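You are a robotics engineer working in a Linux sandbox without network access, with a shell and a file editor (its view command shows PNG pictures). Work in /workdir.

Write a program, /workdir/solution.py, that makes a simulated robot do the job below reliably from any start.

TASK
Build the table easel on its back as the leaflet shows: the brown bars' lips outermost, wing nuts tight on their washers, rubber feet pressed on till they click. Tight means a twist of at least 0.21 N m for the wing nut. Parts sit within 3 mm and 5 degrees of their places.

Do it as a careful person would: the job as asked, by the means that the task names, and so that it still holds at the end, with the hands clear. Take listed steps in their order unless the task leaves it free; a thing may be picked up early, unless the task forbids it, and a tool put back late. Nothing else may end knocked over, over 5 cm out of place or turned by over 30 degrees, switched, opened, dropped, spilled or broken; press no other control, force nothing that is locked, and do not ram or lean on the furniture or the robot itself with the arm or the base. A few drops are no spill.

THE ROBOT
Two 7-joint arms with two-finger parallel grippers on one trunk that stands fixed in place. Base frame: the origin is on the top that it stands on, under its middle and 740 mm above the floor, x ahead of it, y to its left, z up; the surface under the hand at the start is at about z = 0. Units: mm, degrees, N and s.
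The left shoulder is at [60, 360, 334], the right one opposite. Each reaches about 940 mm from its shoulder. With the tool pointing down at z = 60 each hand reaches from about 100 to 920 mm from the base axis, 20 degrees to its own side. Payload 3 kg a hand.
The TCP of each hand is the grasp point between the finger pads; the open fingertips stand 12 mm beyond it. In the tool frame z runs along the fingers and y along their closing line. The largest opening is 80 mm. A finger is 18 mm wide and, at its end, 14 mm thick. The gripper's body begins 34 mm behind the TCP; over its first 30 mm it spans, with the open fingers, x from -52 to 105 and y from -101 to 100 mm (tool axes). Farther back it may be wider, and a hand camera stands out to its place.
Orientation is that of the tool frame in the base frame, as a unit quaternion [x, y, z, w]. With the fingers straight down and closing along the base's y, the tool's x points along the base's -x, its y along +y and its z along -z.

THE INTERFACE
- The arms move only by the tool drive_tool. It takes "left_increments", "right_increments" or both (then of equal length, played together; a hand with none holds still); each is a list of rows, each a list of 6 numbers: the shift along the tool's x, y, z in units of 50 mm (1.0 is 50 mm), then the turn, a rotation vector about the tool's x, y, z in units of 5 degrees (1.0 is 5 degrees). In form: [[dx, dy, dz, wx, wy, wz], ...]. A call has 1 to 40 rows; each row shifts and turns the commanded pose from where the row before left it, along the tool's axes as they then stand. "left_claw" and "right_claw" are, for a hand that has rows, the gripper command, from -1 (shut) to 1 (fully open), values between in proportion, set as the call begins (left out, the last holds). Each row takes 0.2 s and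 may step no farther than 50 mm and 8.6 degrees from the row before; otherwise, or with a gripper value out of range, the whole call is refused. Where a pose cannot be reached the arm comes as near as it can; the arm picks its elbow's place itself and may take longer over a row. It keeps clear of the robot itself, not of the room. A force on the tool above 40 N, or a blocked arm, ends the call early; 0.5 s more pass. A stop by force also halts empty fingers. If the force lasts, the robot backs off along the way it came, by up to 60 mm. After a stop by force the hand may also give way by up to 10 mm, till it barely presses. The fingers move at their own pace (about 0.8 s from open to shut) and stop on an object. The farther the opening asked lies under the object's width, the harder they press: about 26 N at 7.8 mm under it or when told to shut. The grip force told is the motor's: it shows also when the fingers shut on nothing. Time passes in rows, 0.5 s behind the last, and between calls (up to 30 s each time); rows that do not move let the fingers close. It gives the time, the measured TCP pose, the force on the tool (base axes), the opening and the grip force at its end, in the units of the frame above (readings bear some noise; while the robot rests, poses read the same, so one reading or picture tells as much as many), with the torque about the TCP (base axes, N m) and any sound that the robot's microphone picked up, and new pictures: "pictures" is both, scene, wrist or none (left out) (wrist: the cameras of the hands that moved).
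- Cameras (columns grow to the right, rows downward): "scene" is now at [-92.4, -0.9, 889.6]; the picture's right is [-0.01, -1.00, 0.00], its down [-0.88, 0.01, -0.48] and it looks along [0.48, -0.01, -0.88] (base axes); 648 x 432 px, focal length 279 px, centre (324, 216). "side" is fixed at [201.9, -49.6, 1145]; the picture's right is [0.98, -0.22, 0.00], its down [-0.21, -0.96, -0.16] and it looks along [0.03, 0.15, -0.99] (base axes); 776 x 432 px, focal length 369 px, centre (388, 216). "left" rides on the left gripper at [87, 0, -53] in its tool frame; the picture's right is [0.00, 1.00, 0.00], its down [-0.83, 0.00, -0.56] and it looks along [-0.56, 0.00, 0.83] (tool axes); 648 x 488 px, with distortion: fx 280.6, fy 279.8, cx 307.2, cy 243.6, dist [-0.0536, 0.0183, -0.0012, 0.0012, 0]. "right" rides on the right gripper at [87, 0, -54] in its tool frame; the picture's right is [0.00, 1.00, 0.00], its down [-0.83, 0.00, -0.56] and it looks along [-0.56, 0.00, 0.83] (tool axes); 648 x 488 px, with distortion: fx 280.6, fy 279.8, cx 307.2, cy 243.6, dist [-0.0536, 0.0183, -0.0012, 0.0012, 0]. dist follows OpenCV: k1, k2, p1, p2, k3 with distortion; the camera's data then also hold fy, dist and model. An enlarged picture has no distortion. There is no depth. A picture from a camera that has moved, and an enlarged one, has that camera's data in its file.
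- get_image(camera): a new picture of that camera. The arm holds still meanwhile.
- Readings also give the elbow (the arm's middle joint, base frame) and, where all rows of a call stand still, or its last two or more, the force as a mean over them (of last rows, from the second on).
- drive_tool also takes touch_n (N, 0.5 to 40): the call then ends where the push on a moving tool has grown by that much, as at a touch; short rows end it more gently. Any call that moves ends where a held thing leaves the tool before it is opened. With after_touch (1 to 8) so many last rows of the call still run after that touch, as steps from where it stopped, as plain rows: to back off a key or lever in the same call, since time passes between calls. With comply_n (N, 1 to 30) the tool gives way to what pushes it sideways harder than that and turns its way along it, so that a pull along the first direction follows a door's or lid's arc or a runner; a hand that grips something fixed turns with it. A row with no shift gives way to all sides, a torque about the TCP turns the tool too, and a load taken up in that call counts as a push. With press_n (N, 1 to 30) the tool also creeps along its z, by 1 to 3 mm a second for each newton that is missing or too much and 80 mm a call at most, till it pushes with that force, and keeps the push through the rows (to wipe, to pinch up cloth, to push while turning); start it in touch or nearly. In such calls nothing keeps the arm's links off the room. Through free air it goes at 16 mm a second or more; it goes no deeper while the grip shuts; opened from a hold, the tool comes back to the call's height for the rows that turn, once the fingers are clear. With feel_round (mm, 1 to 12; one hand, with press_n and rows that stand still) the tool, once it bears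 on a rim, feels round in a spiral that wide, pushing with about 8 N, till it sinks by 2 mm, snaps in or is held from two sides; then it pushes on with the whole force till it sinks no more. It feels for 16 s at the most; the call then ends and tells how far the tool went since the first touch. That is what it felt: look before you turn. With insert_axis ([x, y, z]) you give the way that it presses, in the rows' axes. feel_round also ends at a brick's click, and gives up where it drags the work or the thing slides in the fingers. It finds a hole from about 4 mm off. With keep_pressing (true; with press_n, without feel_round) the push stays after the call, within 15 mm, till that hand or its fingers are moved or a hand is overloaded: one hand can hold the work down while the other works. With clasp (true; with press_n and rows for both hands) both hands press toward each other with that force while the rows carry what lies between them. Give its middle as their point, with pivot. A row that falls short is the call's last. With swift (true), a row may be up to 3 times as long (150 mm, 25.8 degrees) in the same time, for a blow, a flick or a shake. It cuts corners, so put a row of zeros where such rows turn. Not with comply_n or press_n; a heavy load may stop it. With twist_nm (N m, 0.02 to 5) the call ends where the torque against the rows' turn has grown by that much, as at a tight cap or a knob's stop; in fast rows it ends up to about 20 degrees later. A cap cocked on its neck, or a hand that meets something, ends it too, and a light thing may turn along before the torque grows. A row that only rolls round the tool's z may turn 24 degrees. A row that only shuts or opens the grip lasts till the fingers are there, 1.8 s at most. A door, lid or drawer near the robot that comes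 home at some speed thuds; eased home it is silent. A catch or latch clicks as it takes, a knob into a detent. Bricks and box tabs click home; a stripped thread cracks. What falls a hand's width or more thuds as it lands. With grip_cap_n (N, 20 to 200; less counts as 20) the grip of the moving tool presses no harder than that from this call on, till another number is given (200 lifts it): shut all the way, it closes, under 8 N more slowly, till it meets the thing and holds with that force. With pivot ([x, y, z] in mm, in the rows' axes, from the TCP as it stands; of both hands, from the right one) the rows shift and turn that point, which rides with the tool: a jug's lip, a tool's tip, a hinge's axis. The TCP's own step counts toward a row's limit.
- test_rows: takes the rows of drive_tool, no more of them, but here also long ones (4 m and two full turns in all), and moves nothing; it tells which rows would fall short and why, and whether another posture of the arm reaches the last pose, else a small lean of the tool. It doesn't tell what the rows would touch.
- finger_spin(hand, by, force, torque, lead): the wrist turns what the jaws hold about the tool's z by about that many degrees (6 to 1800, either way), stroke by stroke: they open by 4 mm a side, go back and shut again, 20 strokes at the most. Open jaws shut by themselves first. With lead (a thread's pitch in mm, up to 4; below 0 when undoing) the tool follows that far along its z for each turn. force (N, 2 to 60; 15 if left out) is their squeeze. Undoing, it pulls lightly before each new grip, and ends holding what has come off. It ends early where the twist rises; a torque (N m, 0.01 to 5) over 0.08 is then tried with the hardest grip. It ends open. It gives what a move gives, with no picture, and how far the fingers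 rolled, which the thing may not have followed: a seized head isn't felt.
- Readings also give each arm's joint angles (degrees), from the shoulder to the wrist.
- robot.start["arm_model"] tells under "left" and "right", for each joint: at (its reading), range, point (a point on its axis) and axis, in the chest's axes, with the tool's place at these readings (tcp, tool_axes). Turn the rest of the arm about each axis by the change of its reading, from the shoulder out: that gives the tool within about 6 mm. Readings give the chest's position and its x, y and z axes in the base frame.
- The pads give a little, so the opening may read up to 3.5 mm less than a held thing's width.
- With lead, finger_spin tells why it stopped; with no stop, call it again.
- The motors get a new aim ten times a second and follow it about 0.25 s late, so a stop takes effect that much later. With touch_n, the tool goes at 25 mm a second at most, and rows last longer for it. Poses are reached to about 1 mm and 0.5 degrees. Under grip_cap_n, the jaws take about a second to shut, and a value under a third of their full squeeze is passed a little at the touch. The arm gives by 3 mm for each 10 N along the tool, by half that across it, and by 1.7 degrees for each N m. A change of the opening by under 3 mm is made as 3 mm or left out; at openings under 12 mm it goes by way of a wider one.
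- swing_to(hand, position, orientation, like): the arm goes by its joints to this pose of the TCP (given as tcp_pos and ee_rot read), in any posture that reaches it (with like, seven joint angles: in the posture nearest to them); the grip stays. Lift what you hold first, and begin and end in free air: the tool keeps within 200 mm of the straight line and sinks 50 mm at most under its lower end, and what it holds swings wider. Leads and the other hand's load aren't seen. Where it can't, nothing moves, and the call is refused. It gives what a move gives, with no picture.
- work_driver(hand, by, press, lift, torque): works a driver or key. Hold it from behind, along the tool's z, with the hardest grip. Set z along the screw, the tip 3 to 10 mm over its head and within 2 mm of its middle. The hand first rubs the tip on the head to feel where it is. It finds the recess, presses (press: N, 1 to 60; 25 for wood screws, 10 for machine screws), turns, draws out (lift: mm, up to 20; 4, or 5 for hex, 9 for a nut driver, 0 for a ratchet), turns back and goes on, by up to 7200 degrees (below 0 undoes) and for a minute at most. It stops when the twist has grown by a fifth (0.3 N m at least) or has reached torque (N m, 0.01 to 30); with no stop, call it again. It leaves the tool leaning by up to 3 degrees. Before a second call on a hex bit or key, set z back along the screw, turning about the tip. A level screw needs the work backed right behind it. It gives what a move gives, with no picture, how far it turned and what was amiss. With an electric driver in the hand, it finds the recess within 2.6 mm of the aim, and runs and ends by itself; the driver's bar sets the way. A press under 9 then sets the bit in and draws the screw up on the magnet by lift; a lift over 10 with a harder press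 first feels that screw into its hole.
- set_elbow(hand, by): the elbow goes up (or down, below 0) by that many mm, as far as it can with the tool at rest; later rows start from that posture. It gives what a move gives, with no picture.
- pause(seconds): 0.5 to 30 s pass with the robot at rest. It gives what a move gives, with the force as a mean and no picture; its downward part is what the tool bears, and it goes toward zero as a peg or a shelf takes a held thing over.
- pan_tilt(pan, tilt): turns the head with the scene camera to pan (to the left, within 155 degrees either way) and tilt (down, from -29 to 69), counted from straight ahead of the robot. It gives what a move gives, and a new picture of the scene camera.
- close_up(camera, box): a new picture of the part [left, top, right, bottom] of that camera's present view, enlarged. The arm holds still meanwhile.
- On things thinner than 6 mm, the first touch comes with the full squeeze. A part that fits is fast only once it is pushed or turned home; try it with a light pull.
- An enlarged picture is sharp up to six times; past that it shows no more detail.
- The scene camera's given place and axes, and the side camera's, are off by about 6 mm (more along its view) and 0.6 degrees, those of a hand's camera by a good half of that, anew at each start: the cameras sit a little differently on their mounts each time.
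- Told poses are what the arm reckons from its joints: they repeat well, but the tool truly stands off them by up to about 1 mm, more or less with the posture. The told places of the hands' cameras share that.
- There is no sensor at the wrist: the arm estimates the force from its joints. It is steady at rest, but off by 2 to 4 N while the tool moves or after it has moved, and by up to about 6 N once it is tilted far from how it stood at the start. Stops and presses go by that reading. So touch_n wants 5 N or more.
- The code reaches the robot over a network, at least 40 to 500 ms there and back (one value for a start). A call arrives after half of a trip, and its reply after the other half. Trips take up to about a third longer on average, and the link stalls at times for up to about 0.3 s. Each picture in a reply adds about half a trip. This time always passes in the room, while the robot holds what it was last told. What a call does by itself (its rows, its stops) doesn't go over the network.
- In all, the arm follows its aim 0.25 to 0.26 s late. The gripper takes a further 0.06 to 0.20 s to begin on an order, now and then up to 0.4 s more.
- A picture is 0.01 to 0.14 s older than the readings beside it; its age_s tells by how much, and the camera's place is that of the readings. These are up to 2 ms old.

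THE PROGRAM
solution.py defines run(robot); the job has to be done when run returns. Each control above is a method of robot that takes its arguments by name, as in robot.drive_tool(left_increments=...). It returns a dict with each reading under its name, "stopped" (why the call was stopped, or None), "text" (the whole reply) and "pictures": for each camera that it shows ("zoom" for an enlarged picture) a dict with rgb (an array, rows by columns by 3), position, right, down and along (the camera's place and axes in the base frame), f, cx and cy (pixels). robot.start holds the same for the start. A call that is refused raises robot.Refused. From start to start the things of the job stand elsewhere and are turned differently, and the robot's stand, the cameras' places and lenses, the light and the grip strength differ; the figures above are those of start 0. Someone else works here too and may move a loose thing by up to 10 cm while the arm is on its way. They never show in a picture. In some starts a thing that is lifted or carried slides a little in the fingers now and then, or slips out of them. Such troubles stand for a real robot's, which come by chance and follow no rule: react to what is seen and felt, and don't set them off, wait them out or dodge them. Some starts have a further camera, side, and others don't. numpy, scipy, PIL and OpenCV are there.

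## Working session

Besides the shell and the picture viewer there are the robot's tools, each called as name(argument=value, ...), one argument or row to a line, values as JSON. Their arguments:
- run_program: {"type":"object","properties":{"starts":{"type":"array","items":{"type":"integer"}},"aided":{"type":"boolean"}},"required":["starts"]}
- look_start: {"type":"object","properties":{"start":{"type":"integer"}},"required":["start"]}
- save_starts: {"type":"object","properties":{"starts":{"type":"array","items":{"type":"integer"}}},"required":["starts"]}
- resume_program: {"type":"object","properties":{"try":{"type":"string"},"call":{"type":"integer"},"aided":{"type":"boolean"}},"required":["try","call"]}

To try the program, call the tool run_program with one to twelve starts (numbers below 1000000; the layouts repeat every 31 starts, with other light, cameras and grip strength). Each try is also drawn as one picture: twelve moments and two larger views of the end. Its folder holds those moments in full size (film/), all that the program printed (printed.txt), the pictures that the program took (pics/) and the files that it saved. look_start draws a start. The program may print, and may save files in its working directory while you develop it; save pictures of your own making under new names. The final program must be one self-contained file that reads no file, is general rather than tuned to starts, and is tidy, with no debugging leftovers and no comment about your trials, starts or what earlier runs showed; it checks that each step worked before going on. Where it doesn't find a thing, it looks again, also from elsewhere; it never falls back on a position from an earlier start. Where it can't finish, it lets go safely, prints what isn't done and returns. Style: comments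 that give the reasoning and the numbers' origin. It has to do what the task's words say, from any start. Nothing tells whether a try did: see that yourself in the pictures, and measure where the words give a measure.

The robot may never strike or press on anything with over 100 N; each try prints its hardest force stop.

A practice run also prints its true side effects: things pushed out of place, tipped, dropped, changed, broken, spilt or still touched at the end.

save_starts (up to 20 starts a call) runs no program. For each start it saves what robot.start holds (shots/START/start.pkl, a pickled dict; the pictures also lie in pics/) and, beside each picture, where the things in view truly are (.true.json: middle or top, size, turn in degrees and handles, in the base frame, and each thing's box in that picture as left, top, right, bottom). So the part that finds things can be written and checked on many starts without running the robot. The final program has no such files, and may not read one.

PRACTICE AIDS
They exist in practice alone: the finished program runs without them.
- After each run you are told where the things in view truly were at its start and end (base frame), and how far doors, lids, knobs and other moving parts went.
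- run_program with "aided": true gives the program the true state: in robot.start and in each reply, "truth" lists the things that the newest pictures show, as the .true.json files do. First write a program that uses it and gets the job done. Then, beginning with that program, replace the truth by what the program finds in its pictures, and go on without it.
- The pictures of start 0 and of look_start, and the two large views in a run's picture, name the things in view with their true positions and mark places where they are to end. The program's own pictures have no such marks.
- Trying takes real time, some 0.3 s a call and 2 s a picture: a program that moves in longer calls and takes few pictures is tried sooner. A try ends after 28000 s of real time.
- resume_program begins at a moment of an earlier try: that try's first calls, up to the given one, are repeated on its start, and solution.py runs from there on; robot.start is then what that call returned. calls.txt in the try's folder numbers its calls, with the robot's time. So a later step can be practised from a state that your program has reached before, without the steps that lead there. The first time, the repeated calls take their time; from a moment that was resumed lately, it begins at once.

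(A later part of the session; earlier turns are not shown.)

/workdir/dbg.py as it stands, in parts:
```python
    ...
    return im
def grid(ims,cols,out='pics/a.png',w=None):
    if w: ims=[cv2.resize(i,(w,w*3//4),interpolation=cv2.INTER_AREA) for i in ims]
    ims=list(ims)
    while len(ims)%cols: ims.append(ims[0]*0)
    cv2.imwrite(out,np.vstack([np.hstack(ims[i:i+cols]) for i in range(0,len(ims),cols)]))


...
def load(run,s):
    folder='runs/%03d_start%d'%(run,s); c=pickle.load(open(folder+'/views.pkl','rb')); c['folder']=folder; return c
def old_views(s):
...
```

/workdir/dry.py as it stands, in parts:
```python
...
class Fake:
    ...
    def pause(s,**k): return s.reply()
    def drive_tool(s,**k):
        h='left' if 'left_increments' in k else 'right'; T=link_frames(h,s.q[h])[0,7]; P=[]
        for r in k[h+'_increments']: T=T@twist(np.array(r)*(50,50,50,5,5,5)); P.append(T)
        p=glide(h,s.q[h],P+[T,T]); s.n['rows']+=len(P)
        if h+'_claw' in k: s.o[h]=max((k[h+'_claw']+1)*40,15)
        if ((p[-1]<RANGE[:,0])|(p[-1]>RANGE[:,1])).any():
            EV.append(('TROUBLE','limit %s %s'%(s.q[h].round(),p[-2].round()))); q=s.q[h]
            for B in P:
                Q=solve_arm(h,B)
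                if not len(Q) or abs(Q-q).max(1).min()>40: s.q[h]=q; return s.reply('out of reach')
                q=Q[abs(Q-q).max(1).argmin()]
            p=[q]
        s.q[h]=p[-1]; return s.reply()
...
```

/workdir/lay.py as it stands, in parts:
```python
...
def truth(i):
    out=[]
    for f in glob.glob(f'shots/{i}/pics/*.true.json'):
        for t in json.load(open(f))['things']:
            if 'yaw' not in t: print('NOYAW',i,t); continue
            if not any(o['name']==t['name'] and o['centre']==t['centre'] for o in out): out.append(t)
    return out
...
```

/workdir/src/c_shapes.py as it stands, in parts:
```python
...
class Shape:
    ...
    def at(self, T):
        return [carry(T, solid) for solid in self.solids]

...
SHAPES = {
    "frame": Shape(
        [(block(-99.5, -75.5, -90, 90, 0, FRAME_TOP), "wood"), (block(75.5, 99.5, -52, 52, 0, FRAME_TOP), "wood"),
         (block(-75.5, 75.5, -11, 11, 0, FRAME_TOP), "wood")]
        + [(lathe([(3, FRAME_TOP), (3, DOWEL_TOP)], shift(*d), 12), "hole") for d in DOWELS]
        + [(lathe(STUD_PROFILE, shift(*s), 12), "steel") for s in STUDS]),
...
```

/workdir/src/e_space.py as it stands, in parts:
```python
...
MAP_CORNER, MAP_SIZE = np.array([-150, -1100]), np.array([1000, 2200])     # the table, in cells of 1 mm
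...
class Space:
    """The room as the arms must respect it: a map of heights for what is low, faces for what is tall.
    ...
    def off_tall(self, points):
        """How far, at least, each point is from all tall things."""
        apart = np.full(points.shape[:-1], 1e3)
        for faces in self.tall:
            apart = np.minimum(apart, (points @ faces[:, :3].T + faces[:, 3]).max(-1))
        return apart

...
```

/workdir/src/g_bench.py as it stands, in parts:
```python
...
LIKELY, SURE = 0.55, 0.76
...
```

```bash
cd /workdir && sp(){ awk -v a=$2 -v b=$3 '$1>=a && $1<=b' runs/029_start$1/spy.txt | sed -e "s/_increments//; s/drive_tool //; s/'//g; s/the commanded pose is now the measured one//" | cut -c1-${4:-230}; }; sp 124 398 428; grep -h stroke runs/029_start1{24,31,32}/log.txt | sed 's/stopped in row \([0-9]*\) .* one/R\1/' | grep -vE "None .*torque 0.[01]" | cut -c1-80 | awk '{print $1,$4,$5,$7,$9,$11,$13}' | column -c 200
```

```text
398 637.7 {right: 12x} | r p[191.9, 121.4, 85.9] F[0.2, -0.1, 0.5] M[-0.05, -0.01, -0.11] o18.2 q[103, 20, -25, 137, 20, 26, -179] right joints allow a turn about the tools z of: [210.0, -90.0]
399 638.6 {right: 1x} | r p[191.4, 121.4, 82.1] F[-0.2, -0.8, 0.2] M[0.02, -0.04, -0.05] o18.2 q[102, 21, -25, 137, 21, 26, -178] right joints allow a turn about the tools z of: [200.0, -90.0]
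400 640.5 {touch_n: 7, right: 6x} | r p[191.1, 122.4, 56.5] F[0.0, -1.3, -0.2] M[0.16, -0.06, -0.07] o18.2 q[99, 25, -22, 136, 23, 23, -180] right joints allow a turn about the tools z of: [170.0, -90.0]
401 641.6 {right_claw: -1.0, right: 1x} | r p[191.3, 122.1, 55.7] F[0.0, -0.2, 0.6] M[0.01, -0.04, 0.02] o11.6 q[99, 25, -21, 136, 24, 23, -181] right joints allow a turn about the tools z of: [170.0, -90.0]
402 644.0 {twist_nm: 0.5, right: 9x} | r p[191.4, 121.9, 54.9] F[-1.2, -0.2, 0.4] M[0.0, -0.09, -0.04] o11.4 q[130, 38, -50, 132, 57, 35, -23] right joints allow a turn about the tools z of: [0.0, -270.0]
403 645.1 {right_claw: -0.55, right: 1x} | r p[191.4, 121.9, 54.8] F[-0.9, 0.0, 0.3] M[0.01, -0.12, -0.02] o18.4 q[130, 38, -50, 132, 57, 35, -23] right joints allow a turn about the tools z of: [0.0, -270.0]
404 648.1 {right: 12x} | r p[191.5, 121.8, 85.5] F[-0.4, 1.2, 0.2] M[-0.12, 0.02, 0.0] o18.4 q[102, 20, -25, 137, 20, 26, -178] right joints allow a turn about the tools z of: [210.0, -90.0]
405 649.0 {right: 1x} | r p[191.6, 122.0, 81.4] F[-0.3, 1.3, 0.5] M[-0.16, 0.02, -0.04] o18.4 q[102, 21, -24, 136, 20, 25, -178] right joints allow a turn about the tools z of: [200.0, -90.0]
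406 650.8 {touch_n: 7, right: 6x} | r p[191.4, 122.4, 55.6] F[0.3, 1.0, -1.1] M[-0.09, 0.09, 0.09] o18.4 q[99, 25, -21, 136, 23, 23, -180] right joints allow a turn about the tools z of: [180.0, -90.0]
407 651.9 {right_claw: -1.0, right: 1x} | r p[191.3, 122.4, 55.6] F[0.3, 0.9, -1.0] M[-0.09, 0.12, 0.09] o11.2 q[99, 25, -21, 136, 23, 22, -180] right joints allow a turn about the tools z of: [180.0, -90.0]
408 654.6 {twist_nm: 0.5, right: 9x} | r p[191.1, 122.1, 56.1] F[1.4, -1.6, 1.4] M[-0.03, 0.09, -0.09] o10.4 q[130, 37, -50, 132, 55, 34, -32] right joints allow a turn about the tools z of: [10.0, -260.0] / stopped in row 9 (righ
409 655.6 {right_claw: -0.55, right: 1x} | r p[191.1, 122.1, 56.1] F[1.2, -0.4, -0.1] M[-0.02, 0.16, -0.01] o17.5 q[130, 37, -50, 132, 55, 34, -32] right joints allow a turn about the tools z of: [10.0, -260.0]
410 658.5 {right: 11x} | r p[190.8, 122.2, 83.8] F[-0.6, 0.4, -1.1] M[-0.1, -0.09, -0.11] o17.5 q[102, 21, -25, 137, 21, 26, -189] right joints allow a turn about the tools z of: [210.0, -80.0]
411 659.3 {right: 1x} | r p[191.1, 121.4, 79.1] F[0.1, -0.7, -1.7] M[0.09, 0.07, -0.01] o17.5 q[102, 21, -24, 137, 21, 25, -189] right joints allow a turn about the tools z of: [200.0, -80.0]
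412 661.2 {touch_n: 7, right: 6x} | r p[191.6, 121.4, 53.8] F[-0.9, 0.1, -0.8] M[-0.09, -0.11, 0.02] o17.5 q[99, 25, -21, 136, 24, 22, -191] right joints allow a turn about the tools z of: [170.0, -80.0]
413 662.2 {right_claw: -1.0, right: 1x} | r p[191.3, 121.5, 53.7] F[-0.9, 1.0, -0.4] M[-0.12, 0.06, -0.08] o11.2 q[99, 25, -21, 136, 23, 22, -190] right joints allow a turn about the tools z of: [170.0, -80.0]
414 663.5 {twist_nm: 0.5, right: 11x} | r p[191.6, 121.8, 54.1] F[-0.2, -0.5, 1.1] M[-0.08, -0.13, -0.13] o11.0 q[100, 26, -22, 136, 25, 22, -181] right joints allow a turn about the tools z of: [170.0, -90.0] / stopped in row 3 (
415 665.0 {right_claw: -0.55, right: 1x} | r p[191.6, 121.9, 54.1] F[-0.4, 0.6, 0.1] M[-0.08, -0.1, -0.1] o18.1 q[100, 26, -22, 136, 25, 22, -181] right joints allow a turn about the tools z of: [170.0, -90.0]
416 666.7 {right: 5x} | r p[191.1, 122.5, 82.7] F[-0.8, -1.1, -1.6] M[0.09, -0.05, -0.12] o18.1 q[102, 21, -25, 136, 20, 26, -178] right joints allow a turn about the tools z of: [200.0, -90.0]
417 667.5 {right: 1x} | r p[191.3, 122.3, 79.3] F[1.0, -0.7, -0.1] M[-0.02, 0.18, 0.04] o18.1 q[102, 22, -25, 136, 21, 25, -178] right joints allow a turn about the tools z of: [190.0, -90.0]
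418 669.4 {touch_n: 7, right: 6x} | r p[191.4, 121.2, 53.4] F[-0.4, 0.7, 1.1] M[-0.12, -0.02, -0.05] o18.1 q[100, 26, -22, 136, 25, 22, -181] right joints allow a turn about the tools z of: [170.0, -90.0]
419 670.4 {right_claw: -1.0, right: 1x} | r p[191.1, 121.2, 53.3] F[-0.8, 0.7, 1.3] M[-0.1, -0.01, -0.08] o11.4 q[100, 26, -22, 136, 25, 22, -181] right joints allow a turn about the tools z of: [170.0, -90.0]
420 671.7 {twist_nm: 0.5, right: 9x} | r p[190.9, 122.8, 54.1] F[-1.6, -1.0, -0.2] M[0.04, -0.21, -0.16] o11.4 q[102, 26, -24, 135, 27, 23, -169] right joints allow a turn about the tools z of: [160.0, -100.0] / stopped in row 3 (
421 672.7 {right_claw: -0.55, right: 1x} | r p[191.0, 122.8, 54.0] F[-0.7, 0.1, -0.8] M[0.05, -0.11, -0.08] o18.4 q[102, 26, -24, 135, 26, 23, -170] right joints allow a turn about the tools z of: [160.0, -100.0]
422 674.4 {right: 5x} | r p[191.0, 122.5, 82.3] F[-1.0, 0.7, -1.5] M[-0.02, -0.08, -0.16] o18.4 q[104, 22, -27, 136, 22, 26, -166] right joints allow a turn about the tools z of: [190.0, -100.0]
423 675.2 {right: 1x} | r p[191.9, 121.6, 79.5] F[-0.4, 0.2, -0.9] M[-0.06, 0.0, 0.01] o18.4 q[104, 22, -26, 136, 22, 25, -167] right joints allow a turn about the tools z of: [190.0, -100.0]
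424 677.1 {touch_n: 7, right: 6x} | r p[191.5, 121.5, 53.7] F[-0.5, -0.3, -0.3] M[0.05, 0.01, -0.05] o18.4 q[102, 26, -24, 135, 27, 23, -170] right joints allow a turn about the tools z of: [160.0, -100.0]
425 678.1 {right_claw: -1.0, right: 1x} | r p[191.1, 121.9, 53.0] F[-1.8, 0.0, 0.5] M[0.04, -0.01, -0.08] o11.8 q[102, 26, -24, 135, 26, 23, -170] right joints allow a turn about the tools z of: [160.0, -100.0]
426 679.5 {twist_nm: 0.5, right: 9x} | r p[191.5, 121.9, 53.8] F[0.5, -1.5, 1.6] M[0.05, 0.05, -0.16] o11.2 q[105, 26, -26, 135, 29, 24, -155] right joints allow a turn about the tools z of: [150.0, -120.0] / stopped in row 4 (rig
427 680.8 {right_claw: -0.55, right: 1x} | r p[190.7, 122.3, 53.6] F[0.6, 0.7, -1.1] M[-0.1, 0.02, -0.03] o18.2 q[105, 26, -26, 135, 29, 24, -155] right joints allow a turn about the tools z of: [150.0, -120.0]
428 682.5 {right: 5x} | r p[191.1, 122.4, 83.0] F[-0.2, -0.6, -0.2] M[0.11, -0.09, -0.12] o18.2 q[107, 22, -29, 136, 24, 26, -152] right joints allow a turn about the tools z of: [180.0, -120.0]bash: column: command not found
```

```bash
cd /workdir && cat > sp <<'E'
#!/bin/bash
# sp RUN START from to [width]
awk -v a=$3 -v b=$4 '$1>=a && $1<=b' runs/$1_start$2/spy.txt | sed -e "s/_increments//; s/drive_tool //; s/'//g; s/the commanded pose is now the measured one//; s/[a-z]* joints allow a turn about the tools z of: \[[^]]*\]//; s/, /,/g; s/\.0\([],]\)/\1/g" | cut -c1-${5:-230}
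E
chmod +x sp; grep -h stroke runs/029_start1{24,31,32}/log.txt | sed 's/stopped in row \([0-9]*\) .* one/R\1/' | grep -vE "None .*torque 0.[01]" | cut -c1-80 | awk '{printf "%s:%s %s %s %s T%s | ", $1,$4,$5,$7,$9,$11; if(NR%5==0)print ""}'; echo; ./sp 029 124 449 451; ./sp 029 124 862 864; grep -m1 "^408 " runs/029_start124/spy.txt | cut -c230-700
```

```text
409:180 R9 11.2 -0.8 T0.08 | 415:189 R3 11.2 -0.2 T0.03 | 421:178 R3 11.4 0.0 T0.08 | 427:166 R4 11.8 -0.6 T0.13 | 433:150 R4 11.6 -0.6 T0.10 | 
439:136 R3 11.2 -0.2 T0.08 | 445:128 R3 11.2 0.0 T0.25 | 451:121 R3 11.4 -0.2 T0.40 | 659:180 R9 11.6 -0.8 T0.10 | 665:182 R4 11.0 0.4 T0.03 | 
671:161 R4 11.8 -0.6 T0.01 | 677:141 R4 11.4 -0.2 T0.07 | 683:127 R4 11.6 -0.4 T0.01 | 689:112 R3 11.4 -0.4 T0.15 | 695:101 R3 11.2 -0.2 T0.07 | 
701:96 R3 11.2 -0.2 T0.05 | 707:88 R3 11.4 -0.2 T0.26 | 713:83 R3 11.6 -0.4 T0.04 | 742:97 R5 11.8 -0.6 T0.56 | 864:180 None 11.6 -0.8 T0.47 | 
870:181 R4 11.0 -0.2 T0.02 | 876:164 R4 11.4 -0.2 T0.10 | 882:150 R3 11.2 -0.2 T0.04 | 888:138 R3 11.2 0.0 T0.08 | 894:131 R3 11.4 -0.2 T0.16 | 
900:118 R3 11.2 -0.2 T0.11 | 906:115 R3 11.0 0.2 T0.49 | 1028:180 R8 11.6 -1.0 T0.04 | 1034:50 R4 11.2 -0.2 T0.01 | 1040:40 R3 11.2 0.0 T0.01 | 
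1046:27 R3 11.2 -0.2 T0.00 | 1052:17 R3 11.0 0.0 T0.06 | 1058:13 R3 11.0 0.2 T0.19 | 1064:189 R3 11.4 -0.2 T0.01 | 1070:186 R3 11.2 -0.2 T0.03 | 
1076:175 R3 11.0 0.0 T0.10 | 1082:165 R3 11.2 0.0 T0.17 | 1109:29 R3 11.6 -0.6 T0.25 | 1115:183 R3 11.4 -0.4 T0.16 | 1121:180 R3 11.2 0.0 T0.28 | 
1127:172 R3 11.4 -0.2 T0.55 | 391:180 R8 11.8 -1.2 T0.03 | 397:44 R3 11.0 0.4 T0.01 | 403:30 R3 11.8 -0.4 T0.01 | 409:14 R3 11.4 0.0 T0.28 | 
415:186 R3 11.8 -0.4 T0.05 | 421:182 R3 11.4 0.0 T0.14 | 427:170 R3 11.4 0.0 T0.06 | 433:158 R3 11.4 0.4 T0.46 | 625:180 R5 10.6 0.0 T0.02 | 
631:120 R4 11.8 -0.4 T0.02 | 637:101 R4 11.8 -0.4 T0.05 | 643:86 R3 11.4 -0.4 T0.08 | 649:78 R4 11.8 -0.4 T0.13 | 655:65 R3 11.4 0.0 T0.12 | 
661:60 R3 11.4 0.0 T0.25 | 667:55 R3 11.8 0.4 T0.55 | 462:180 R7 10.9 0.0 T0.00 | 468:92 R4 11.8 0.0 T0.02 | 474:73 R4 11.5 0.7 T0.43 | 
596:180 R6 11.2 0.0 T0.01 | 602:101 R4 11.8 -0.3 T0.01 | 608:85 R4 11.5 0.3 T0.04 | 614:71 R4 11.5 0.3 T0.08 | 620:56 R4 11.8 1.6 T0.53 | 
733:180 None 11.5 0.0 T0.21 | 757:180 R7 11.2 0.0 T0.02 | 763:78 R3 11.5 0.0 T0.11 | 769:68 R3 11.5 0.0 T0.14 | 775:62 R3 11.5 0.0 T0.26 | 
781:56 R4 11.5 1.6 T0.45 | 921:180 None 11.8 -0.6 T0.23 | 927:180 R5 10.9 0.3 T0.02 | 933:135 R3 11.5 0.0 T0.01 | 1042:126 R5 12.2 -1.0 T0.07 | 
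1069:84 R4 12.2 -0.7 T0.38 | 
449 710.3 {right_claw: -1,right: 1x} | r p[191.8,121.8,53.7] F[-0.1,1.1,1.3] M[-0.05,0.03,0.19] o11.4 q[108,28,-30,135,33,25,-129] 
450 711.5 {twist_nm: 0.5,right: 7x} | r p[191,122.2,53.7] F[-1.1,0.6,0.5] M[-0.06,-0.07,0.3] o11.2 q[109,28,-30,134,33,26,-124]  / stopped in row 3 (right hand): the torque grew by the amount asked; 
451 712.8 {right_claw: -0.55,right: 1x} | r p[191,122.3,53.6] F[-0.3,0.5,0.4] M[0.01,-0.05,-0.1] o18.2 q[110,28,-30,134,33,26,-124] 
862 1437.5 {left_claw: -1,left: 1x} | l p[316.4,174.5,54.9] F[0.6,0,1.4] M[0.12,-0.1,0.18] o11.6 q[-44,-57,105,161,92,54,43]  / stops so far: 1,the hardest at 40 N
863 1440.0 {twist_nm: 0.5,left: 9x} | l p[317.1,175.2,55.1] F[2.4,-1.6,5.4] M[0.14,-0.21,0.31] o10.8 q[-44,-56,105,161,92,53,-136]  / stops so far: 1,the hardest at 40 N
864 1441.4 {left_claw: -0.55,left: 1x} | l p[317.1,175.2,55.1] F[-0.9,-1.1,1.5] M[0.23,-0.15,-0.16] o17.9 q[-44,-56,105,161,91,53,-136]  / stops so far: 1,the hardest at 40 N
60.0] / stopped in row 9 (right hand): the torque grew by the amount asked; the commanded pose is now the measured one
```

```bash
cd /workdir && ./sp 029 124 455 463 330; echo; ./sp 029 124 473 476 420; echo; ./sp 029 124 516 521 420; echo;  ./sp 029 124 1180 1186 420
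```

```text
455 716.6 {left_claw: -0.17,left: 1x} | l p[378,283.5,27.8] F[0.4,0.1,1.6] M[0.16,0.07,-0.02] o33.2 q[47,18,-32,156,65,32,-168] 
456 718.0 {left: 3x} | l p[377.5,283.3,83.2] F[0.8,1.2,0.4] M[-0.01,0.12,-0.29] o33.2 q[50,2,-39,161,42,31,-149] 
457 723.8 {left: 25x} | l p[339.9,584.4,401.2] F[0.2,1.2,1.3] M[0,-0.05,-0.26] o33.2 q[-14,-25,-21,130,-6,93,7] 
458 725.5 {left: 1x} | l p[329.8,590,400] F[1.8,0.4,1.8] M[0.19,0.17,-0.15] o33.2 q[-15,-25,-22,130,-7,94,8] 
459 727.9 {right: 5x} | r p[174.7,64.7,105.8] F[-1.1,-0.2,-0.6] M[0.02,-0.04,-0.07] o18.2 q[120,12,-42,148,19,25,-114] 
460 731.8 {right: 3x} | r p[163.8,25.8,105.5] F[-0.2,1.1,0.3] M[-0.05,-0.05,-0.08] o18.2 q[122,5,-45,156,10,21,-108] 
461 735.6 {right: 1x} | r p[164.1,26.9,106.6] F[-0.6,0,0.4] M[0.03,-0.05,-0.11] o18.2 q[122,5,-45,156,10,22,-107] 
462 739.3 {right: 1x} | r p[164.6,26,106.5] F[-0.4,0.5,0.3] M[-0.06,0.02,-0.02] o18.2 q[122,5,-46,156,10,22,-107] 
463 753.7 {right: 32x} | r p[329.7,-589.8,399.5] F[0.3,-0.6,-0.3] M[0.18,0.1,-0.07] o18.2 q[20,-39,-48,129,-20,98,24] 

473 770.9 {left: 3x} | l p[300.5,80.6,75.3] F[-0.6,0.5,-2.7] M[0.01,0.01,-0.17] o21.7 q[42,6,7,161,-4,13,-68] 
474 771.7 {left: 1x} | l p[299.9,81.4,49.3] F[0.8,-0.3,-2.7] M[-0.01,0.06,-0.02] o21.5 q[46,12,2,160,-4,8,-68] 
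475 774.4 {touch_n: 7,left: 10x} | l p[300.1,81.4,14] F[1.3,-0.4,1.7] M[0.07,0.42,-0.05] o21.7 q[48,20,0,158,-5,2,-67]  / stops so far: 1,the hardest at 40 N / stopped in row 10 (left hand): the force on the tool passed its limit at 40 N (the readings are from after the stop); 
476 776.8 {left: 8x} | l p[300.5,81,90.2] F[0.1,0.2,-4.2] M[-0.01,0.11,-0.36] o21.5 q[44,3,5,162,-2,16,-70]  / stops so far: 1,the hardest at 40 N

516 841.2 close_up {camera: left,box: [0,0,648,488]} | l pNone FNone MNone oNone q[] 
517 842.3 {left: 1x} | l p[389.3,-17.7,57.6] F[-0.3,-0.3,0.9] M[0.06,0.03,-0.02] o35.5 q[24,32,24,120,-15,52,14]  / stops so far: 1,the hardest at 40 N
518 844.6 {touch_n: 7,left: 8x} | l p[389.6,-17.4,27.8] F[0.3,0.3,0.3] M[0.11,0.1,-0.04] o35.5 q[25,35,23,120,-17,49,15]  / stops so far: 1,the hardest at 40 N
519 845.9 {left_claw: -1,left: 1x} | l p[389.6,-17.4,27.8] F[0.1,0.2,0.4] M[0.12,0.11,-0.05] o19.2 q[25,35,23,120,-17,49,15]  / stops so far: 1,the hardest at 40 N
520 851.6 {right: 40x} | r p[230.3,-168.1,208.8] F[-0.7,-0.8,-0.8] M[0.04,-0.05,0.02] o20.5 q[46,-36,8,170,-3,58,-78] right hand out of reach,approached as far as the arm can: row 25 (row 25: the arm would meet the other arm; short by 7.0 mm and 3.0 degrees) /  / stops so far: 1,the hardest at 40 N
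521 852.9 {left_claw: -0.32,left: 1x} | l p[389.6,-17.4,27.8] F[0.2,0.2,0.4] M[0.13,0.1,-0.04] o27.2 q[25,35,23,120,-17,49,15]  / stops so far: 1,the hardest at 40 N

1180 1933.2 pause {seconds: 0.6} stops so far: 1,the hardest at 40 N
1181 1933.2 close_up {camera: right,box: [222,288,403,424]} | r pNone FNone MNone oNone q[] 
1182 1935.2 {right: 5x} | r p[310.9,-126.5,25.4] F[0.2,1.4,2.3] M[-0.23,-0.03,0.04] o15.4 q[-39,44,44,163,-37,-6,-72]  / stops so far: 1,the hardest at 40 N
1183 1936.5 pause {seconds: 0.6} stops so far: 1,the hardest at 40 N
1184 1936.5 close_up {camera: right,box: [204,271,419,433]} | r pNone FNone MNone oNone q[] 
1185 1937.7 {right: 3x} | r p[311.6,-125.7,25.3] F[-1.4,2.1,3.9] M[-0.35,-0.29,-0.07] o16.1 q[-39,44,44,163,-37,-6,-72]  / stops so far: 2,the hardest at 40 N / stopped in row 2 (right hand): the force on the tool passed its limit at 40 N (the readings are from after the stop); 
1186 1939.4 {left_claw: -0.37,left: 1x} | l p[235.2,103.5,28.4] F[0.2,0.7,-0.7] M[0.17,-0.05,0.01] o25.1 q[88,16,-26,157,8,28,-199]  / stops so far: 2,the hardest at 40 N
```

```bash
cd /workdir && grep -h REFUSED runs/029*/spy.txt | sed 's/.*REFUSED//' | cut -c1-200 | sed 's/[0-9.-]\+/N/g' | sort | uniq -c; grep -h swing_to runs/029*/spy.txt | wc -l; grep -hE "out of reach|blocked|passed its" runs/029*/spy.txt | sed 's/.* q\[[^]]*\]//; s/[a-z]* joints allow a turn about the tool.s z of: \[[^]]*\]//' | sed 's/[0-9.-]\+/N/g' | cut -c1-260 | sort | uniq -c
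```

```text
     28  it found no way there; nothing moved
360
      9   / stops so far: N, the hardest at N N / stopped in row N (left hand): the force on the tool passed its limit at N N (the readings are from after the stop); the commanded pose is now the measured one
      1   / stops so far: N, the hardest at N N / stopped in row N (right hand): the force on the tool passed its limit at N N (the readings are from after the stop); the commanded pose is now the measured one
      4  right hand out of reach, approached as far as the arm can: row N (row N: the arm would meet the other arm; short by N mm and N degrees) /  / stops so far: N, the hardest at N N
      3  right hand out of reach, approached as far as the arm can: row N (row N: the arm would meet the robot's body; short by N mm and N degrees) / 
```

```bash
cd /workdir && ./sp 029 128 286 300 250 | grep -v close_up; grep -E "fetch|move" runs/029_start128/log.txt | tail -9 | cut -c1-100; echo; ./sp 029 131 684 703 300| grep -v close_up;  grep -E "fetch|move" runs/029_start131/log.txt | tail -9 | cut -c1-100
```

```text
288 441.9 {right: 1x} | r p[388.4,119,72.8] F[-1,-1.2,1] M[-0.05,-0.07,0.18] o16.7 q[26,34,29,119,-29,34,-195] 
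289 443.1 {right: 3x} | r p[388.3,119.2,63.3] F[-2.4,-2.1,0.4] M[0.09,-0.17,0.19] o16.7 q[26,35,28,118,-30,34,-194] 
290 446.0 {touch_n: 7,right: 11x} | r p[388.9,119.2,50.4] F[-1.6,-0.3,3.3] M[-0.23,-0.05,0.07] o16.7 q[27,37,28,118,-31,32,-194]  / stopped in row 11 (right hand): the force on the tool changed by as much as was asked; the commanded pose now lies on 
291 447.2 pause {seconds: 0.6} 
293 448.3 {right_claw: -0.36,right: 1x} | r p[388.9,119.2,50.4] F[-1.4,0.3,2.6] M[-0.23,-0.06,0.07] o25.8 q[27,37,28,118,-31,32,-194] 
294 449.7 {right: 4x} | r p[388.3,119.2,96.4] F[-2.8,-2.2,1.6] M[0.23,-0.36,-0.07] o25.8 q[24,31,32,119,-27,37,-196] 
295 450.9 pause {seconds: 0.6} 
297 454.4 {right: 5x} | r p[354,70.7,105.5] F[1,-0.2,0] M[-0.01,0.23,0.18] o25.8 q[18,22,35,132,-25,32,-197] 
298 458.0 {right: 5x} | r p[319.8,20.7,106.5] F[-0.9,-3.8,1.3] M[0.3,-0.24,0.05] o25.8 q[13,14,39,144,-21,26,-199] 
299 461.4 {right: 4x} | r p[286.2,-28.5,106.4] F[-1.5,-1.3,1] M[0.17,-0.27,-0.01] o25.8 q[8,5,46,156,-10,21,-207] 
300 470.7 {right: 40x} | r p[329.7,-589.9,400.6] F[-0.1,0.1,-1] M[-0.2,0.12,0.14] o25.8 q[-89,-32,40,129,14,96,-18] 
296 451 fetch nut 1 right [ 287.02 -450.38    8.85] costs 0.0 4.6 0.1
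297 454 fetch nut 1 right [ 287.02 -450.38    8.85] costs 0.0 4.6 0.1
298 458 fetch nut 1 right [ 287.02 -450.38    8.85] costs 0.0 4.8 0.1
299 461 fetch nut 1 left [ 287.02 -450.38    8.85] costs 2.0 3.7 0.2
322 494 move frame left [325. -40.   0.] 180.0
342 526 fetch nut 1 right [ 287.02 -450.38    8.85] costs 0.0 4.6 0.1
344 534 fetch nut 1 right [ 287.02 -450.38    8.85] costs 0.0 4.8 0.1
346 538 fetch nut 1 right [ 287.02 -450.38    8.85] costs 0.0 4.6 0.1
347 542 fetch nut 1 left [ 287.02 -450.38    8.85] costs 2.0 3.7 0.2

684 1109.1 {right: 8x} | r p[225.1,200.9,75.4] F[-0.1,0.3,-4.3] M[-0.08,0.1,-0.05] o21.7 q[85,30,-11,119,10,31,7] 
685 1109.9 {right: 1x} | r p[225.9,200.7,50.4] F[0.9,0.8,-2.6] M[-0.29,0.05,0.11] o21.7 q[86,34,-12,118,13,29,5] 
686 1112.7 {touch_n: 7,right: 10x} | r p[225.8,201.2,13.9] F[-0.2,1.3,-0.2] M[-0.41,0.04,0.03] o21.7 q[84,38,-10,117,14,26,4]  / stopped in row 10 (right hand): the force on the tool changed by as much as was asked; the commanded pose now lies on the rows line,as far along as the tool got
687 1113.7 {right_claw: -0.11,right: 1x} | r p[225.8,201.2,14] F[-0.2,1.6,1] M[-0.18,0.03,0] o35.3 q[84,38,-10,117,14,26,4] 
688 1115.3 {right: 5x} | r p[225.2,200.7,76.2] F[0.5,0.4,-0.6] M[-0.08,0.22,-0.14] o35.3 q[86,30,-12,119,11,31,6] 
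689 1118.3 {right: 5x} | r p[208.4,143.1,106.6] F[1.3,2.5,1.4] M[-0.24,0.24,0.09] o35.3 q[87,19,-13,133,8,29,8] 
690 1121.9 {right: 4x} | r p[191.6,85.2,106.7] F[-0.3,2.5,0.2] M[-0.23,0.11,-0.06] o35.3 q[88,11,-13,144,6,24,9] 
691 1125.5 {right: 4x} | r p[175.3,27.9,106.7] F[0.3,1.8,2] M[-0.16,0.01,-0.06] o35.3 q[88,4,-14,156,3,20,12] 
692 1128.1 swing_to {hand: right,position: [278.23,32.9,158.69],orientation: [0.72,-0.69,0.01,-0.1],like: [73.89,-0.85,-13.79,153.78,-13.98,16.61,-18.96]} | r p[278.3,33.3,159.1] F[-0.2,-1,1.8] M[0.03,0.14,-0.04] o35.3 q[79,-1,-19,154,-14,16,-19] 
693 1129.6 swing_to {hand: right,position: [378.38,4.59,216.93],orientation: [0.87,-0.46,0.1,-0.17],like: [59.98,-5.69,-13.89,151.96,-30.65,12.92,-49.82]} | r p[378,4.2,217.4] F[-0.3,0.1,-1] M[-0.08,0.05,-0.04] o35.3 q[59,-6,-13,152,-30,13,-51] 
694 1131.1 swing_to {hand: right,position: [463.49,-55.1,277.15],orientation: [0.94,-0.19,0.24,-0.17],like: [46.07,-10.54,-13.98,150.14,-47.33,9.24,-80.68]} | r p[464.1,-56,277.2] F[0.2,-0.4,-0.2] M[-0.05,0.06,-0.03] o35.3 q[46,-10,-14,150,-47,9,-81] 
695 1132.6 swing_to {hand: right,position: [403.38,-74.84,177.38],orientation: [0.92,0.32,0.23,-0.05],like: [38.75,-1.65,-10.74,154.39,-75.46,-1.28,-114.19]} | r p[403.8,-74.4,177.1] F[0.9,0.5,-0.1] M[-0.21,0.22,0.06] o35.3 q[42,-2,-14,155,-74,-1,-116] 
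696 1134.1 swing_to {hand: right,position: [295.53,-123.16,96.6],orientation: [0.66,0.74,0.13,-0.04],like: [32.01,7.2,-7.99,158.57,-103.92,-11.65,-147.18]} | r p[295.7,-123.1,96.9] F[0.9,0.4,1.9] M[-0.16,0.1,0.01] o35.3 q[33,7,-8,158,-106,-12,-144] 
697 swing_to {hand: right,position: [165.54,-202.84,68.88],orientation: [0.23,0.96,0.04,-0.17],like: [25.26,16.05,-5.23,162.76,-132.38,-22.03,-180.16]} REFUSED it found no way there; nothing moved
698 1135.7 swing_to {hand: right,position: [263.19,-112.64,132.61],orientation: [0.59,0.79,0.17,0.02],like: [13.63,-7.82,18.47,167.41,-97.3,-6.8,-155.13]} | r p[263.1,-113.1,132.6] F[0.5,0.5,0.3] M[-0.07,0.13,-0.07] o35.3 q[14,-8,18,167,-99,-7,-154] 
699 swing_to {hand: right,position: [165.54,-202.84,68.88],orientation: [0.23,0.96,0.04,-0.17],like: [25.26,16.05,-5.23,162.76,-132.38,-22.03,-180.16]} REFUSED it found no way there; nothing moved
700 1136.9 swing_to {hand: right,position: [378.4,-92.01,216.59],orientation: [0.38,0.87,0.25,0.19],like: [12.71,-12.03,15.62,154.3,-112.24,-3.67,-170.55]} | r p[379.4,-92.4,215.9] F[-0.6,-0.2,-1.4] M[-0.04,0,0.02] o35.3 q[10,-12,18,154,-112,-4,-171] 
701 swing_to {hand: right,position: [165.54,-202.84,68.88],orientation: [0.23,0.96,0.04,-0.17],like: [25.26,16.05,-5.23,162.76,-132.38,-22.03,-180.16]} REFUSED it found no way there; nothing moved
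702 1140.5 {right: 16x} | r p[180.1,-194.1,75.6] F[1.1,2.3,-0.3] M[-0.19,0.22,0.14] o35.3 q[15,14,7,161,-138,-20,-171] right hand out of reach,approached as far as the arm can: row 15 (row 15: the arm would meet the robots body; short by 17.0 mm and 3.0 degrees) / 
703 1141.5 {right_claw: 0.08,right: 1x} | r p[180.3,-194.1,75.5] F[1,2,-0.3] M[-0.16,0.21,0.13] o43.3 q[15,14,7,161,-138,-20,-171] 
688 1115 fetch nut 3 right [ 166.22 -203.02    8.85] costs 0.0 5.7 0.3
689 1118 fetch nut 3 right [ 166.22 -203.02    8.85] costs 0.0 5.7 0.3
690 1122 fetch nut 3 right [ 166.22 -203.02    8.85] costs 0.0 5.7 0.3
691 1126 fetch nut 3 right [ 166.22 -203.02    8.85] costs 2.0 4.1 0.6
704 1142 move frame right [300. 320.   0.] -90.00000000000001
719 1178 fetch nut 3 right [ 166.22 -203.02    8.85] costs 0.0 5.7 0.2
720 1181 fetch nut 3 right [ 166.22 -203.02    8.85] costs 0.0 5.7 0.2
721 1184 fetch nut 3 right [ 166.22 -203.02    8.85] costs 2.0 4.1 0.2
732 1196 fetch nut 3 right [ 166.22 -203.02    8.85] costs 2.0 4.6 0.5
```

```bash
cd /workdir && lg(){ awk -v a=$2 -v b=$3 '$1>=a && $1<=b' runs/029_start$1/log.txt | grep -vE "tent|calibrate" | cut -c1-120; }; lg 129 0 83; ./sp 029 129 56 78 260 | grep -vE "close_up|pause"
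```

```text
9 9 clue wood [342.07 510.12   0.  ] 142 mast 0.85
10 9 clue wood [309.1  401.91   0.  ] 134 leg 0.9
11 9 clue black [303.61 558.99   0.  ] 12 foot 0.71
17 16 clue wood [255.74  72.72   0.  ] 124 frame 0.85
18 16 clue wood [270.14 224.06   0.  ] 134 leg 0.89
24 25 clue brass [ 44.51 -73.7   -0.  ] 15 nut 0.91
26 25 clue black [363.49 -92.03   0.  ] 11 foot 0.94
27 25 clue brass [ 422.   -107.23    0.  ] 12 nut 0.83
35 39 clue board [ 315.11 -209.24    0.  ] 118 board 0.93
36 39 clue wood [ 536.25 -355.34    0.  ] 62 ledge 0.87
37 39 clue steel [ 268.29 -290.64   17.  ] 11 washer 0.7
38 39 clue steel [ 264.25 -134.01   17.  ] 11 washer 0.72
39 39 clue brass [ 101.   -185.72    0.  ] 16 nut 0.91
40 39 clue steel [ 265.29 -186.22   17.  ] 10 washer 0.73
41 39 clue steel [ 266.8  -238.69   17.  ] 10 washer 0.71
42 39 clue brass [ 457.   -311.94    0.  ] 14 nut 0.89
43 39 clue black [ 372.39 -153.53    9.  ] 7 foot 0.96
47 46 clue wood [ 185.72 -425.14    0.  ] 55 bar 0.92
51 52 STEP mast
51 52 move frame right [250.   0.   0.] 29.999999999999996
55 65 locate frame 0.83 [ 0.65 -0.15 -0.  ] 0
58 70 grip 21.6 22 [ 0.08  0.02 -0.3 ]
65 84 fetch mast left [341.67 511.95   6.  ] costs 0.0 0.4 0.2
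69 89 locate mast 0.88 [-0.5  0.6  0. ] 0
72 93 grip 19.2 20 [-0.15  0.83 -0.4 ]
78 110 in hand mast [ 2.07 -0.19 -0.06 -0.   -0.5   0.73] 0.47
78 110 locate frame 0.29 [-19.25  -8.48   0.  ] 0
78 110 TROUBLE the frame was not where it had been
82 115 TROUBLE something lay where a part was to be set down
56 66.4 {right: 3x} | r p[255.9,60.7,43.6] F[0.6,-1,0.1] M[0.11,0.3,0.11] o37.6 q[34,25,25,141,-33,19,2] 
57 68.6 {touch_n: 7,right: 8x} | r p[256.1,60.8,13.7] F[0.3,-2.7,-1] M[0.38,0.14,0.17] o37.6 q[38,29,20,139,-38,16,6] 
58 69.7 {right_claw: -1,right: 1x} | r p[256,60.7,13.7] F[-0.1,-2.4,1.1] M[0.47,0.16,0.18] o21.6 q[38,29,20,139,-38,16,6] 
59 70.9 {right: 3x} | r p[256.3,60.8,33.3] F[0.2,-0.8,-2.3] M[0.17,0.17,0.08] o21.6 q[36,26,24,140,-34,18,4] 
60 72.1 {right: 3x} | r p[255.9,60.1,75.6] F[3,-0.8,-3.4] M[0.33,0.43,-0.01] o21.6 q[30,19,31,143,-26,23,-2] 
61 77.1 {right: 22x} | r p[249.3,-0.3,75.7] F[1,-1,0] M[0.22,0.14,-0.08] o21.6 q[26,12,31,154,-23,17,-131] 
62 77.9 {right: 1x} | r p[250,-0.9,49.1] F[-0.3,-1.6,0] M[0.02,0.08,0.04] o21.6 q[31,18,24,152,-32,14,-125] 
63 80.6 {touch_n: 7,right: 10x} | r p[250.7,-0.2,13.5] F[1,-1.9,0.1] M[0.26,0.19,0.13] o21.6 q[39,24,15,149,-40,10,-118]  / stopped in row 10 (right hand): the force on the tool changed by as much as was asked; the commanded pose now lies on the rows line,as f
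64 82.2 {right_claw: -0.11,right: 1x} | r p[250.6,0,13.4] F[1.5,-2.1,0.9] M[0.22,0.32,0.11] o35.6 q[39,24,15,149,-40,10,-118] 
65 83.8 {right: 5x} | r p[250.3,-0.4,76.1] F[1,-0.8,-1] M[0.07,0.25,0] o35.6 q[24,12,33,154,-24,17,-131] 
66 86.4 {left: 9x} | l p[358.7,511.7,113.8] F[-0.2,0,0.4] M[0.03,-0.2,0] o24.0 q[-5,-7,-24,168,-9,19,-23] 
67 87.4 {left_claw: -0.1,left: 1x} | l p[358.8,511.7,113.8] F[-0.2,-0.1,0.4] M[0.05,-0.18,0.02] o36.0 q[-5,-7,-24,168,-9,19,-23] 
70 90.0 {left: 3x} | l p[358.1,512.6,43.5] F[-0.4,0.5,1.3] M[-0.07,-0.44,0.04] o36.0 q[-10,12,-10,164,26,5,-48] 
71 92.2 {touch_n: 7,left: 8x} | l p[358.5,512.8,13.6] F[-1.2,-0.6,0.5] M[-0.03,-0.3,-0.07] o36.0 q[-20,19,1,162,31,-1,-52] 
72 93.2 {left_claw: -1,left: 1x} | l p[358.5,512.7,13.6] F[-1.3,-0.8,0.6] M[0.01,-0.37,-0.04] o19.2 q[-21,19,1,162,31,-1,-52] 
73 94.3 {left: 3x} | l p[357.9,512.3,33.1] F[0.5,-0.9,-1.4] M[0.15,-0.12,0.06] o19.2 q[-14,14,-6,164,28,3,-50] 
74 95.5 {left: 3x} | l p[358.5,512.3,75.5] F[-0.1,0.1,-3] M[-0.05,-0.23,-0.14] o19.2 q[2,3,-27,167,7,11,-34] 
75 103.1 {right: 35x} | r p[329.1,-591,399.4] F[-0.1,-1.2,-1.4] M[0.07,0.27,-0.11] o35.6 q[-53,-24,10,130,3,93,-4] 
76 108.5 {left: 24x} | l p[271.3,15.1,86.2] F[14.9,16.1,2.7] M[-0.9,0.33,1.45] o19.2 q[37,8,20,156,-5,15,-85] 
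```

View /workdir/runs/029_start129/film.png

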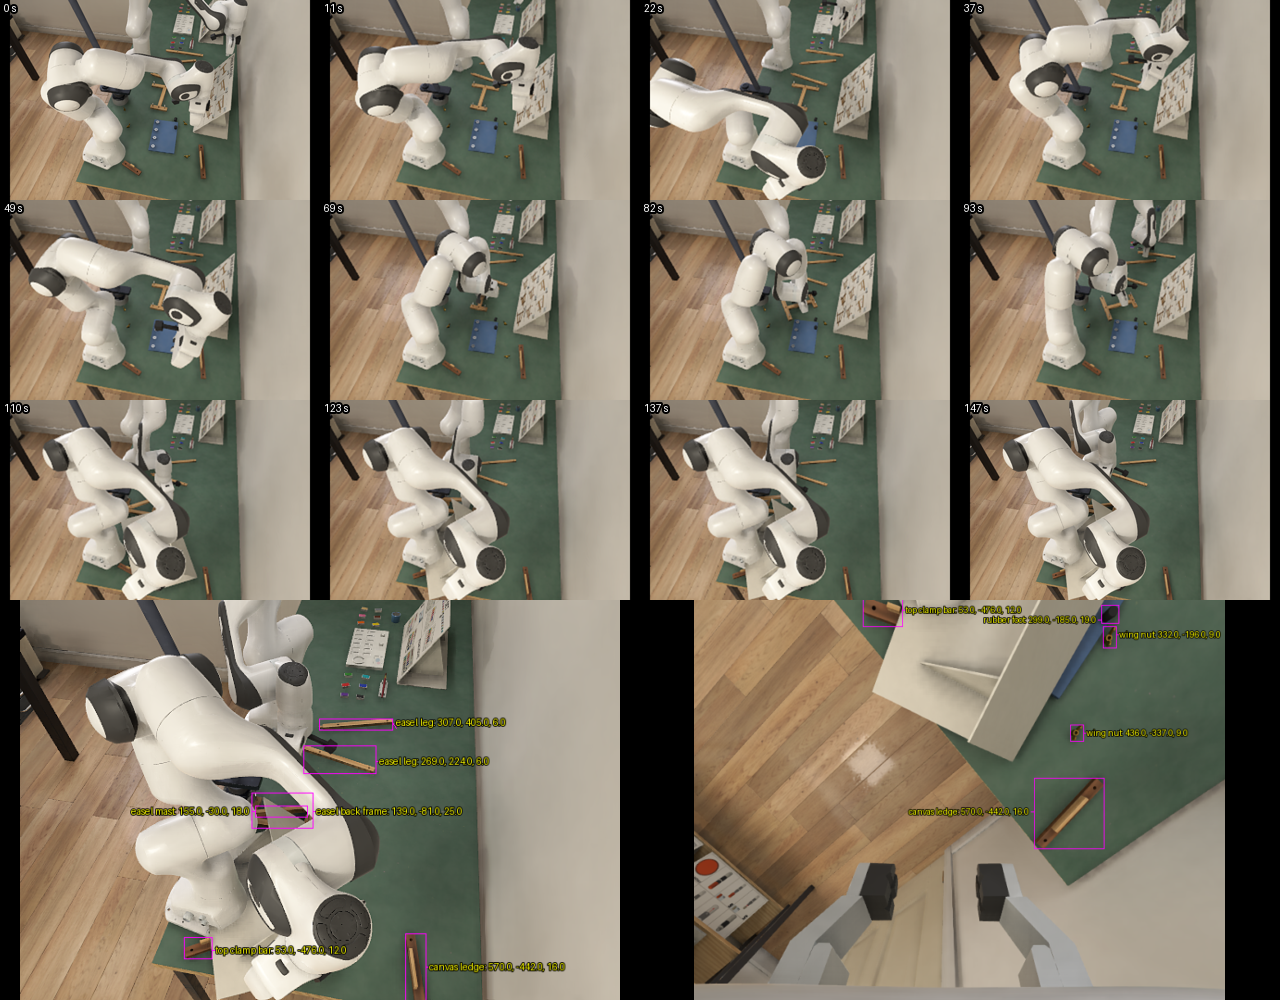

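```bash
cd /workdir && grep tent runs/029_start*/log.txt | cut -c10-100 | awk '{printf "%s ", $0; if(NR%2==0)print ""}' | sed 's/\/log.txt//g; s/start//g'; cat > mp.py <<'E'
from dbg import *
import sys,lay
ims=[]
for d in sys.argv[1:]:
    e=pickle.load(open(d+'/views.pkl','rb'))['extra']; i=int(d.split('start')[1])%31
    H=e['heights']; g=np.dstack([*np.indices(H.shape)])*4+MAP_CORNER; P=np.dstack([g,np.full(H.shape,5)])
    im=np.zeros(H.shape+(3,),np.uint8); im[e['table']>0]=(40,90,40); im[H>0]=np.dstack([80+H//2]*3)[H>0]
    im[Space(None,e['tall']).off_tall(P)<0]//=2; im[...,0][Space(None,e['tall']).off_tall(P)<0]+=110
    px=lambda p:(np.array(p)[...,:2]-MAP_CORNER)[...,::-1]/4
    for k,T,s in e['parts']:
        for so in SHAPES[k].at(T): cv2.polylines(im,[cv2.convexHull(px(so).astype(np.int32))],True,(0,220,255) if s>SURE else (255,0,255))
    for t in lay.truth(i):
        if 'leaflet' in t['name']: cv2.circle(im,tuple(px(t['centre']).astype(int)),4,(255,255,255),-1)
    im=np.ascontiguousarray(im[::-1,::-1][10:,50:-40]); cv2.putText(im,d[-3:]+' L%d'%i,(2,12),0,.45,(255,255,255)); ims.append(im)
while len(ims)%3: ims.append(ims[0]*0)
cv2.imwrite('pics/a.png',np.vstack([np.hstack(ims[j:j+3]) for j in range(0,len(ims),3)]))
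E
python mp.py runs/029*
```

```text
124:48 54 tent 0.97 [486.  76.] -2.0 124:48 54 tent 0.75 [430. 932.] 0.0 
124:48 54 tent 0.61 [206. 872.] 0.0 125:57 54 tent 0.97 [ 458. -268.] 4.0 
125:57 54 tent 0.86 [430. 580.] 0.0 125:57 54 tent 0.6 [214. 656.] 0.0 
128:56 57 tent 0.99 [ 498. -328.] -2.0 128:56 57 tent 0.89 [430. 484.] 0.0 
128:56 57 tent 0.58 [214. 556.] 0.0 129:51 52 tent 0.98 [482.  52.] -4.0 
129:51 52 tent 0.83 [430. 876.] 2.0 129:51 52 tent 0.6 [206. 820.] 0.0 
131:51 46 tent 0.99 [486. 156.] 4.0 131:51 46 tent 0.67 [430. 980.] 0.0 
132:48 47 tent 0.98 [486.  92.] 0.0 132:48 47 tent 0.75 [430. 928.] 0.0 
132:48 47 tent 0.6 [206. 872.] 0.0 132:143 190 tent 0.99 [486.  92.] 0.0 
132:143 190 tent 0.75 [430. 932.] 0.0 132:143 190 tent 0.61 [206. 872.] 0.0 
133:47 47 tent 0.98 [462.  60.] 4.0 133:47 47 tent 0.66 [430. 976.] 2.0 
136:54 68 tent 0.98 [490.  16.] -6.000000000000001 136:54 68 tent 0.84 [434. 880.] 0.0 
136:54 68 tent 0.59 [206. 816.] 0.0 136:193 312 tent 0.98 [490.  16.] -6.000000000000001 
136:193 312 tent 0.84 [434. 880.] 0.0 136:193 312 tent 0.59 [206. 816.] 0.0 
138:48 50 tent 0.97 [446.  52.] 4.0 138:48 50 tent 0.84 [434. 880.] 0.0 
138:48 50 tent 0.6 [206. 820.] 0.0 145:60 63 tent 0.98 [ 450. -232.] -4.0 
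145:60 63 tent 0.85 [430. 580.] 0.0 145:60 63 tent 0.59 [214. 656.] 0.0 
145:114 120 tent 0.98 [ 450. -232.] -4.0 145:114 120 tent 0.86 [430. 584.] 0.0 
145:114 120 tent 0.6 [214. 656.] 0.0 145:166 176 tent 0.97 [ 450. -232.] -4.0 
145:166 176 tent 0.87 [430. 584.] 0.0 145:166 176 tent 0.6 [214. 656.] 0.0 
145:221 234 tent 0.97 [ 450. -232.] -4.0 145:221 234 tent 0.86 [430. 584.] 0.0 
145:221 234 tent 0.6 [214. 656.] 0.0 145:274 290 tent 0.98 [ 450. -232.] -4.0 
145:274 290 tent 0.87 [430. 584.] 0.0 145:274 290 tent 0.6 [214. 656.] 0.0 
145:342 382 tent 0.97 [ 450. -232.] -4.0 145:342 382 tent 0.86 [430. 584.] 0.0 
145:342 382 tent 0.6 [214. 656.] 0.0 145:393 436 tent 0.97 [ 450. -232.] -4.0 
145:393 436 tent 0.86 [430. 584.] 0.0 145:393 436 tent 0.6 [214. 656.] 0.0 
145:445 493 tent 0.97 [ 450. -232.] -4.0 145:445 493 tent 0.86 [430. 584.] 0.0 
145:445 493 tent 0.6 [214. 660.] 0.0 145:494 548 tent 0.96 [ 450. -232.] -4.0 
145:494 548 tent 0.86 [430. 584.] 0.0 145:494 548 tent 0.6 [214. 656.] 0.0 
149:49 66 tent 0.98 [410.  20.] 0.0 149:49 66 tent 0.84 [430. 880.] 0.0 
149:49 66 tent 0.6 [206. 820.] 0.0 152:49 51 tent 0.97 [474.  56.] 4.0 
152:49 51 tent 0.83 [434. 880.] 0.0 152:49 51 tent 0.59 [206. 824.] 0.0 
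NOYAW 25 {'name': 'light switch rocker', 'centre': [736.0, -636.0, 403.0], 'handles': [[737.0, -636.0, 383.0]], 'moves': 'turns', 'axis': [0.0, -1.0, 0.0], 'pivot': [737.0, -636.0, 403.0], 'now': 7.0, 'shut_open': [-7.0, 7.0]}
NOYAW 25 {'name': 'second light switch rocker', 'centre': [736.0, -663.0, 403.0], 'handles': [[737.0, -663.0, 383.0]], 'moves': 'turns', 'axis': [0.0, -1.0, 0.0], 'pivot': [737.0, -663.0, 403.0], 'now': 7.0, 'shut_open': [-7.0, 7.0]}
NOYAW 25 {'name': 'light switch rocker', 'centre': [736.0, -636.0, 403.0], 'handles': [[737.0, -636.0, 383.0]], 'moves': 'turns', 'axis': [0.0, -1.0, 0.0], 'pivot': [737.0, -636.0, 403.0], 'now': 7.0, 'shut_open': [-7.0, 7.0], 'box': [516, 11, 531, 25]}
NOYAW 25 {'name': 'second light switch rocker', 'centre': [736.0, -663.0, 403.0], 'handles': [[737.0, -663.0, 383.0]], 'moves': 'turns', 'axis': [0.0, -1.0, 0.0], 'pivot': [737.0, -663.0, 403.0], 'now': 7.0, 'shut_open': [-7.0, 7.0], 'box': [523, 11, 541, 31]}
NOYAW 25 {'name': 'light switch rocker', 'centre': [736.0, -636.0, 403.0], 'handles': [[737.0, -636.0, 383.0]], 'moves': 'turns', 'axis': [0.0, -1.0, 0.0], 'pivot': [737.0, -636.0, 403.0], 'now': 7.0, 'shut_open': [-7.0, 7.0]}
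NOYAW 25 {'name': 'second light switch rocker', 'centre': [736.0, -663.0, 403.0], 'handles': [[737.0, -663.0, 383.0]], 'moves': 'turns', 'axis': [0.0, -1.0, 0.0], 'pivot': [737.0, -663.0, 403.0], 'now': 7.0, 'shut_open': [-7.0, 7.0]}
NOYAW 25 {'name': 'light switch rocker', 'centre': [736.0, -636.0, 403.0], 'handles': [[737.0, -636.0, 383.0]], 'moves': 'turns', 'axis': [0.0, -1.0, 0.0], 'pivot': [737.0, -636.0, 403.0], 'now': 7.0, 'shut_open': [-7.0, 7.0]}
NOYAW 25 {'name': 'second light switch rocker', 'centre': [736.0, -663.0, 403.0], 'handles': [[737.0, -663.0, 383.0]], 'moves': 'turns', 'axis': [0.0, -1.0, 0.0], 'pivot': [737.0, -663.0, 403.0], 'now': 7.0, 'shut_open': [-7.0, 7.0]}
```

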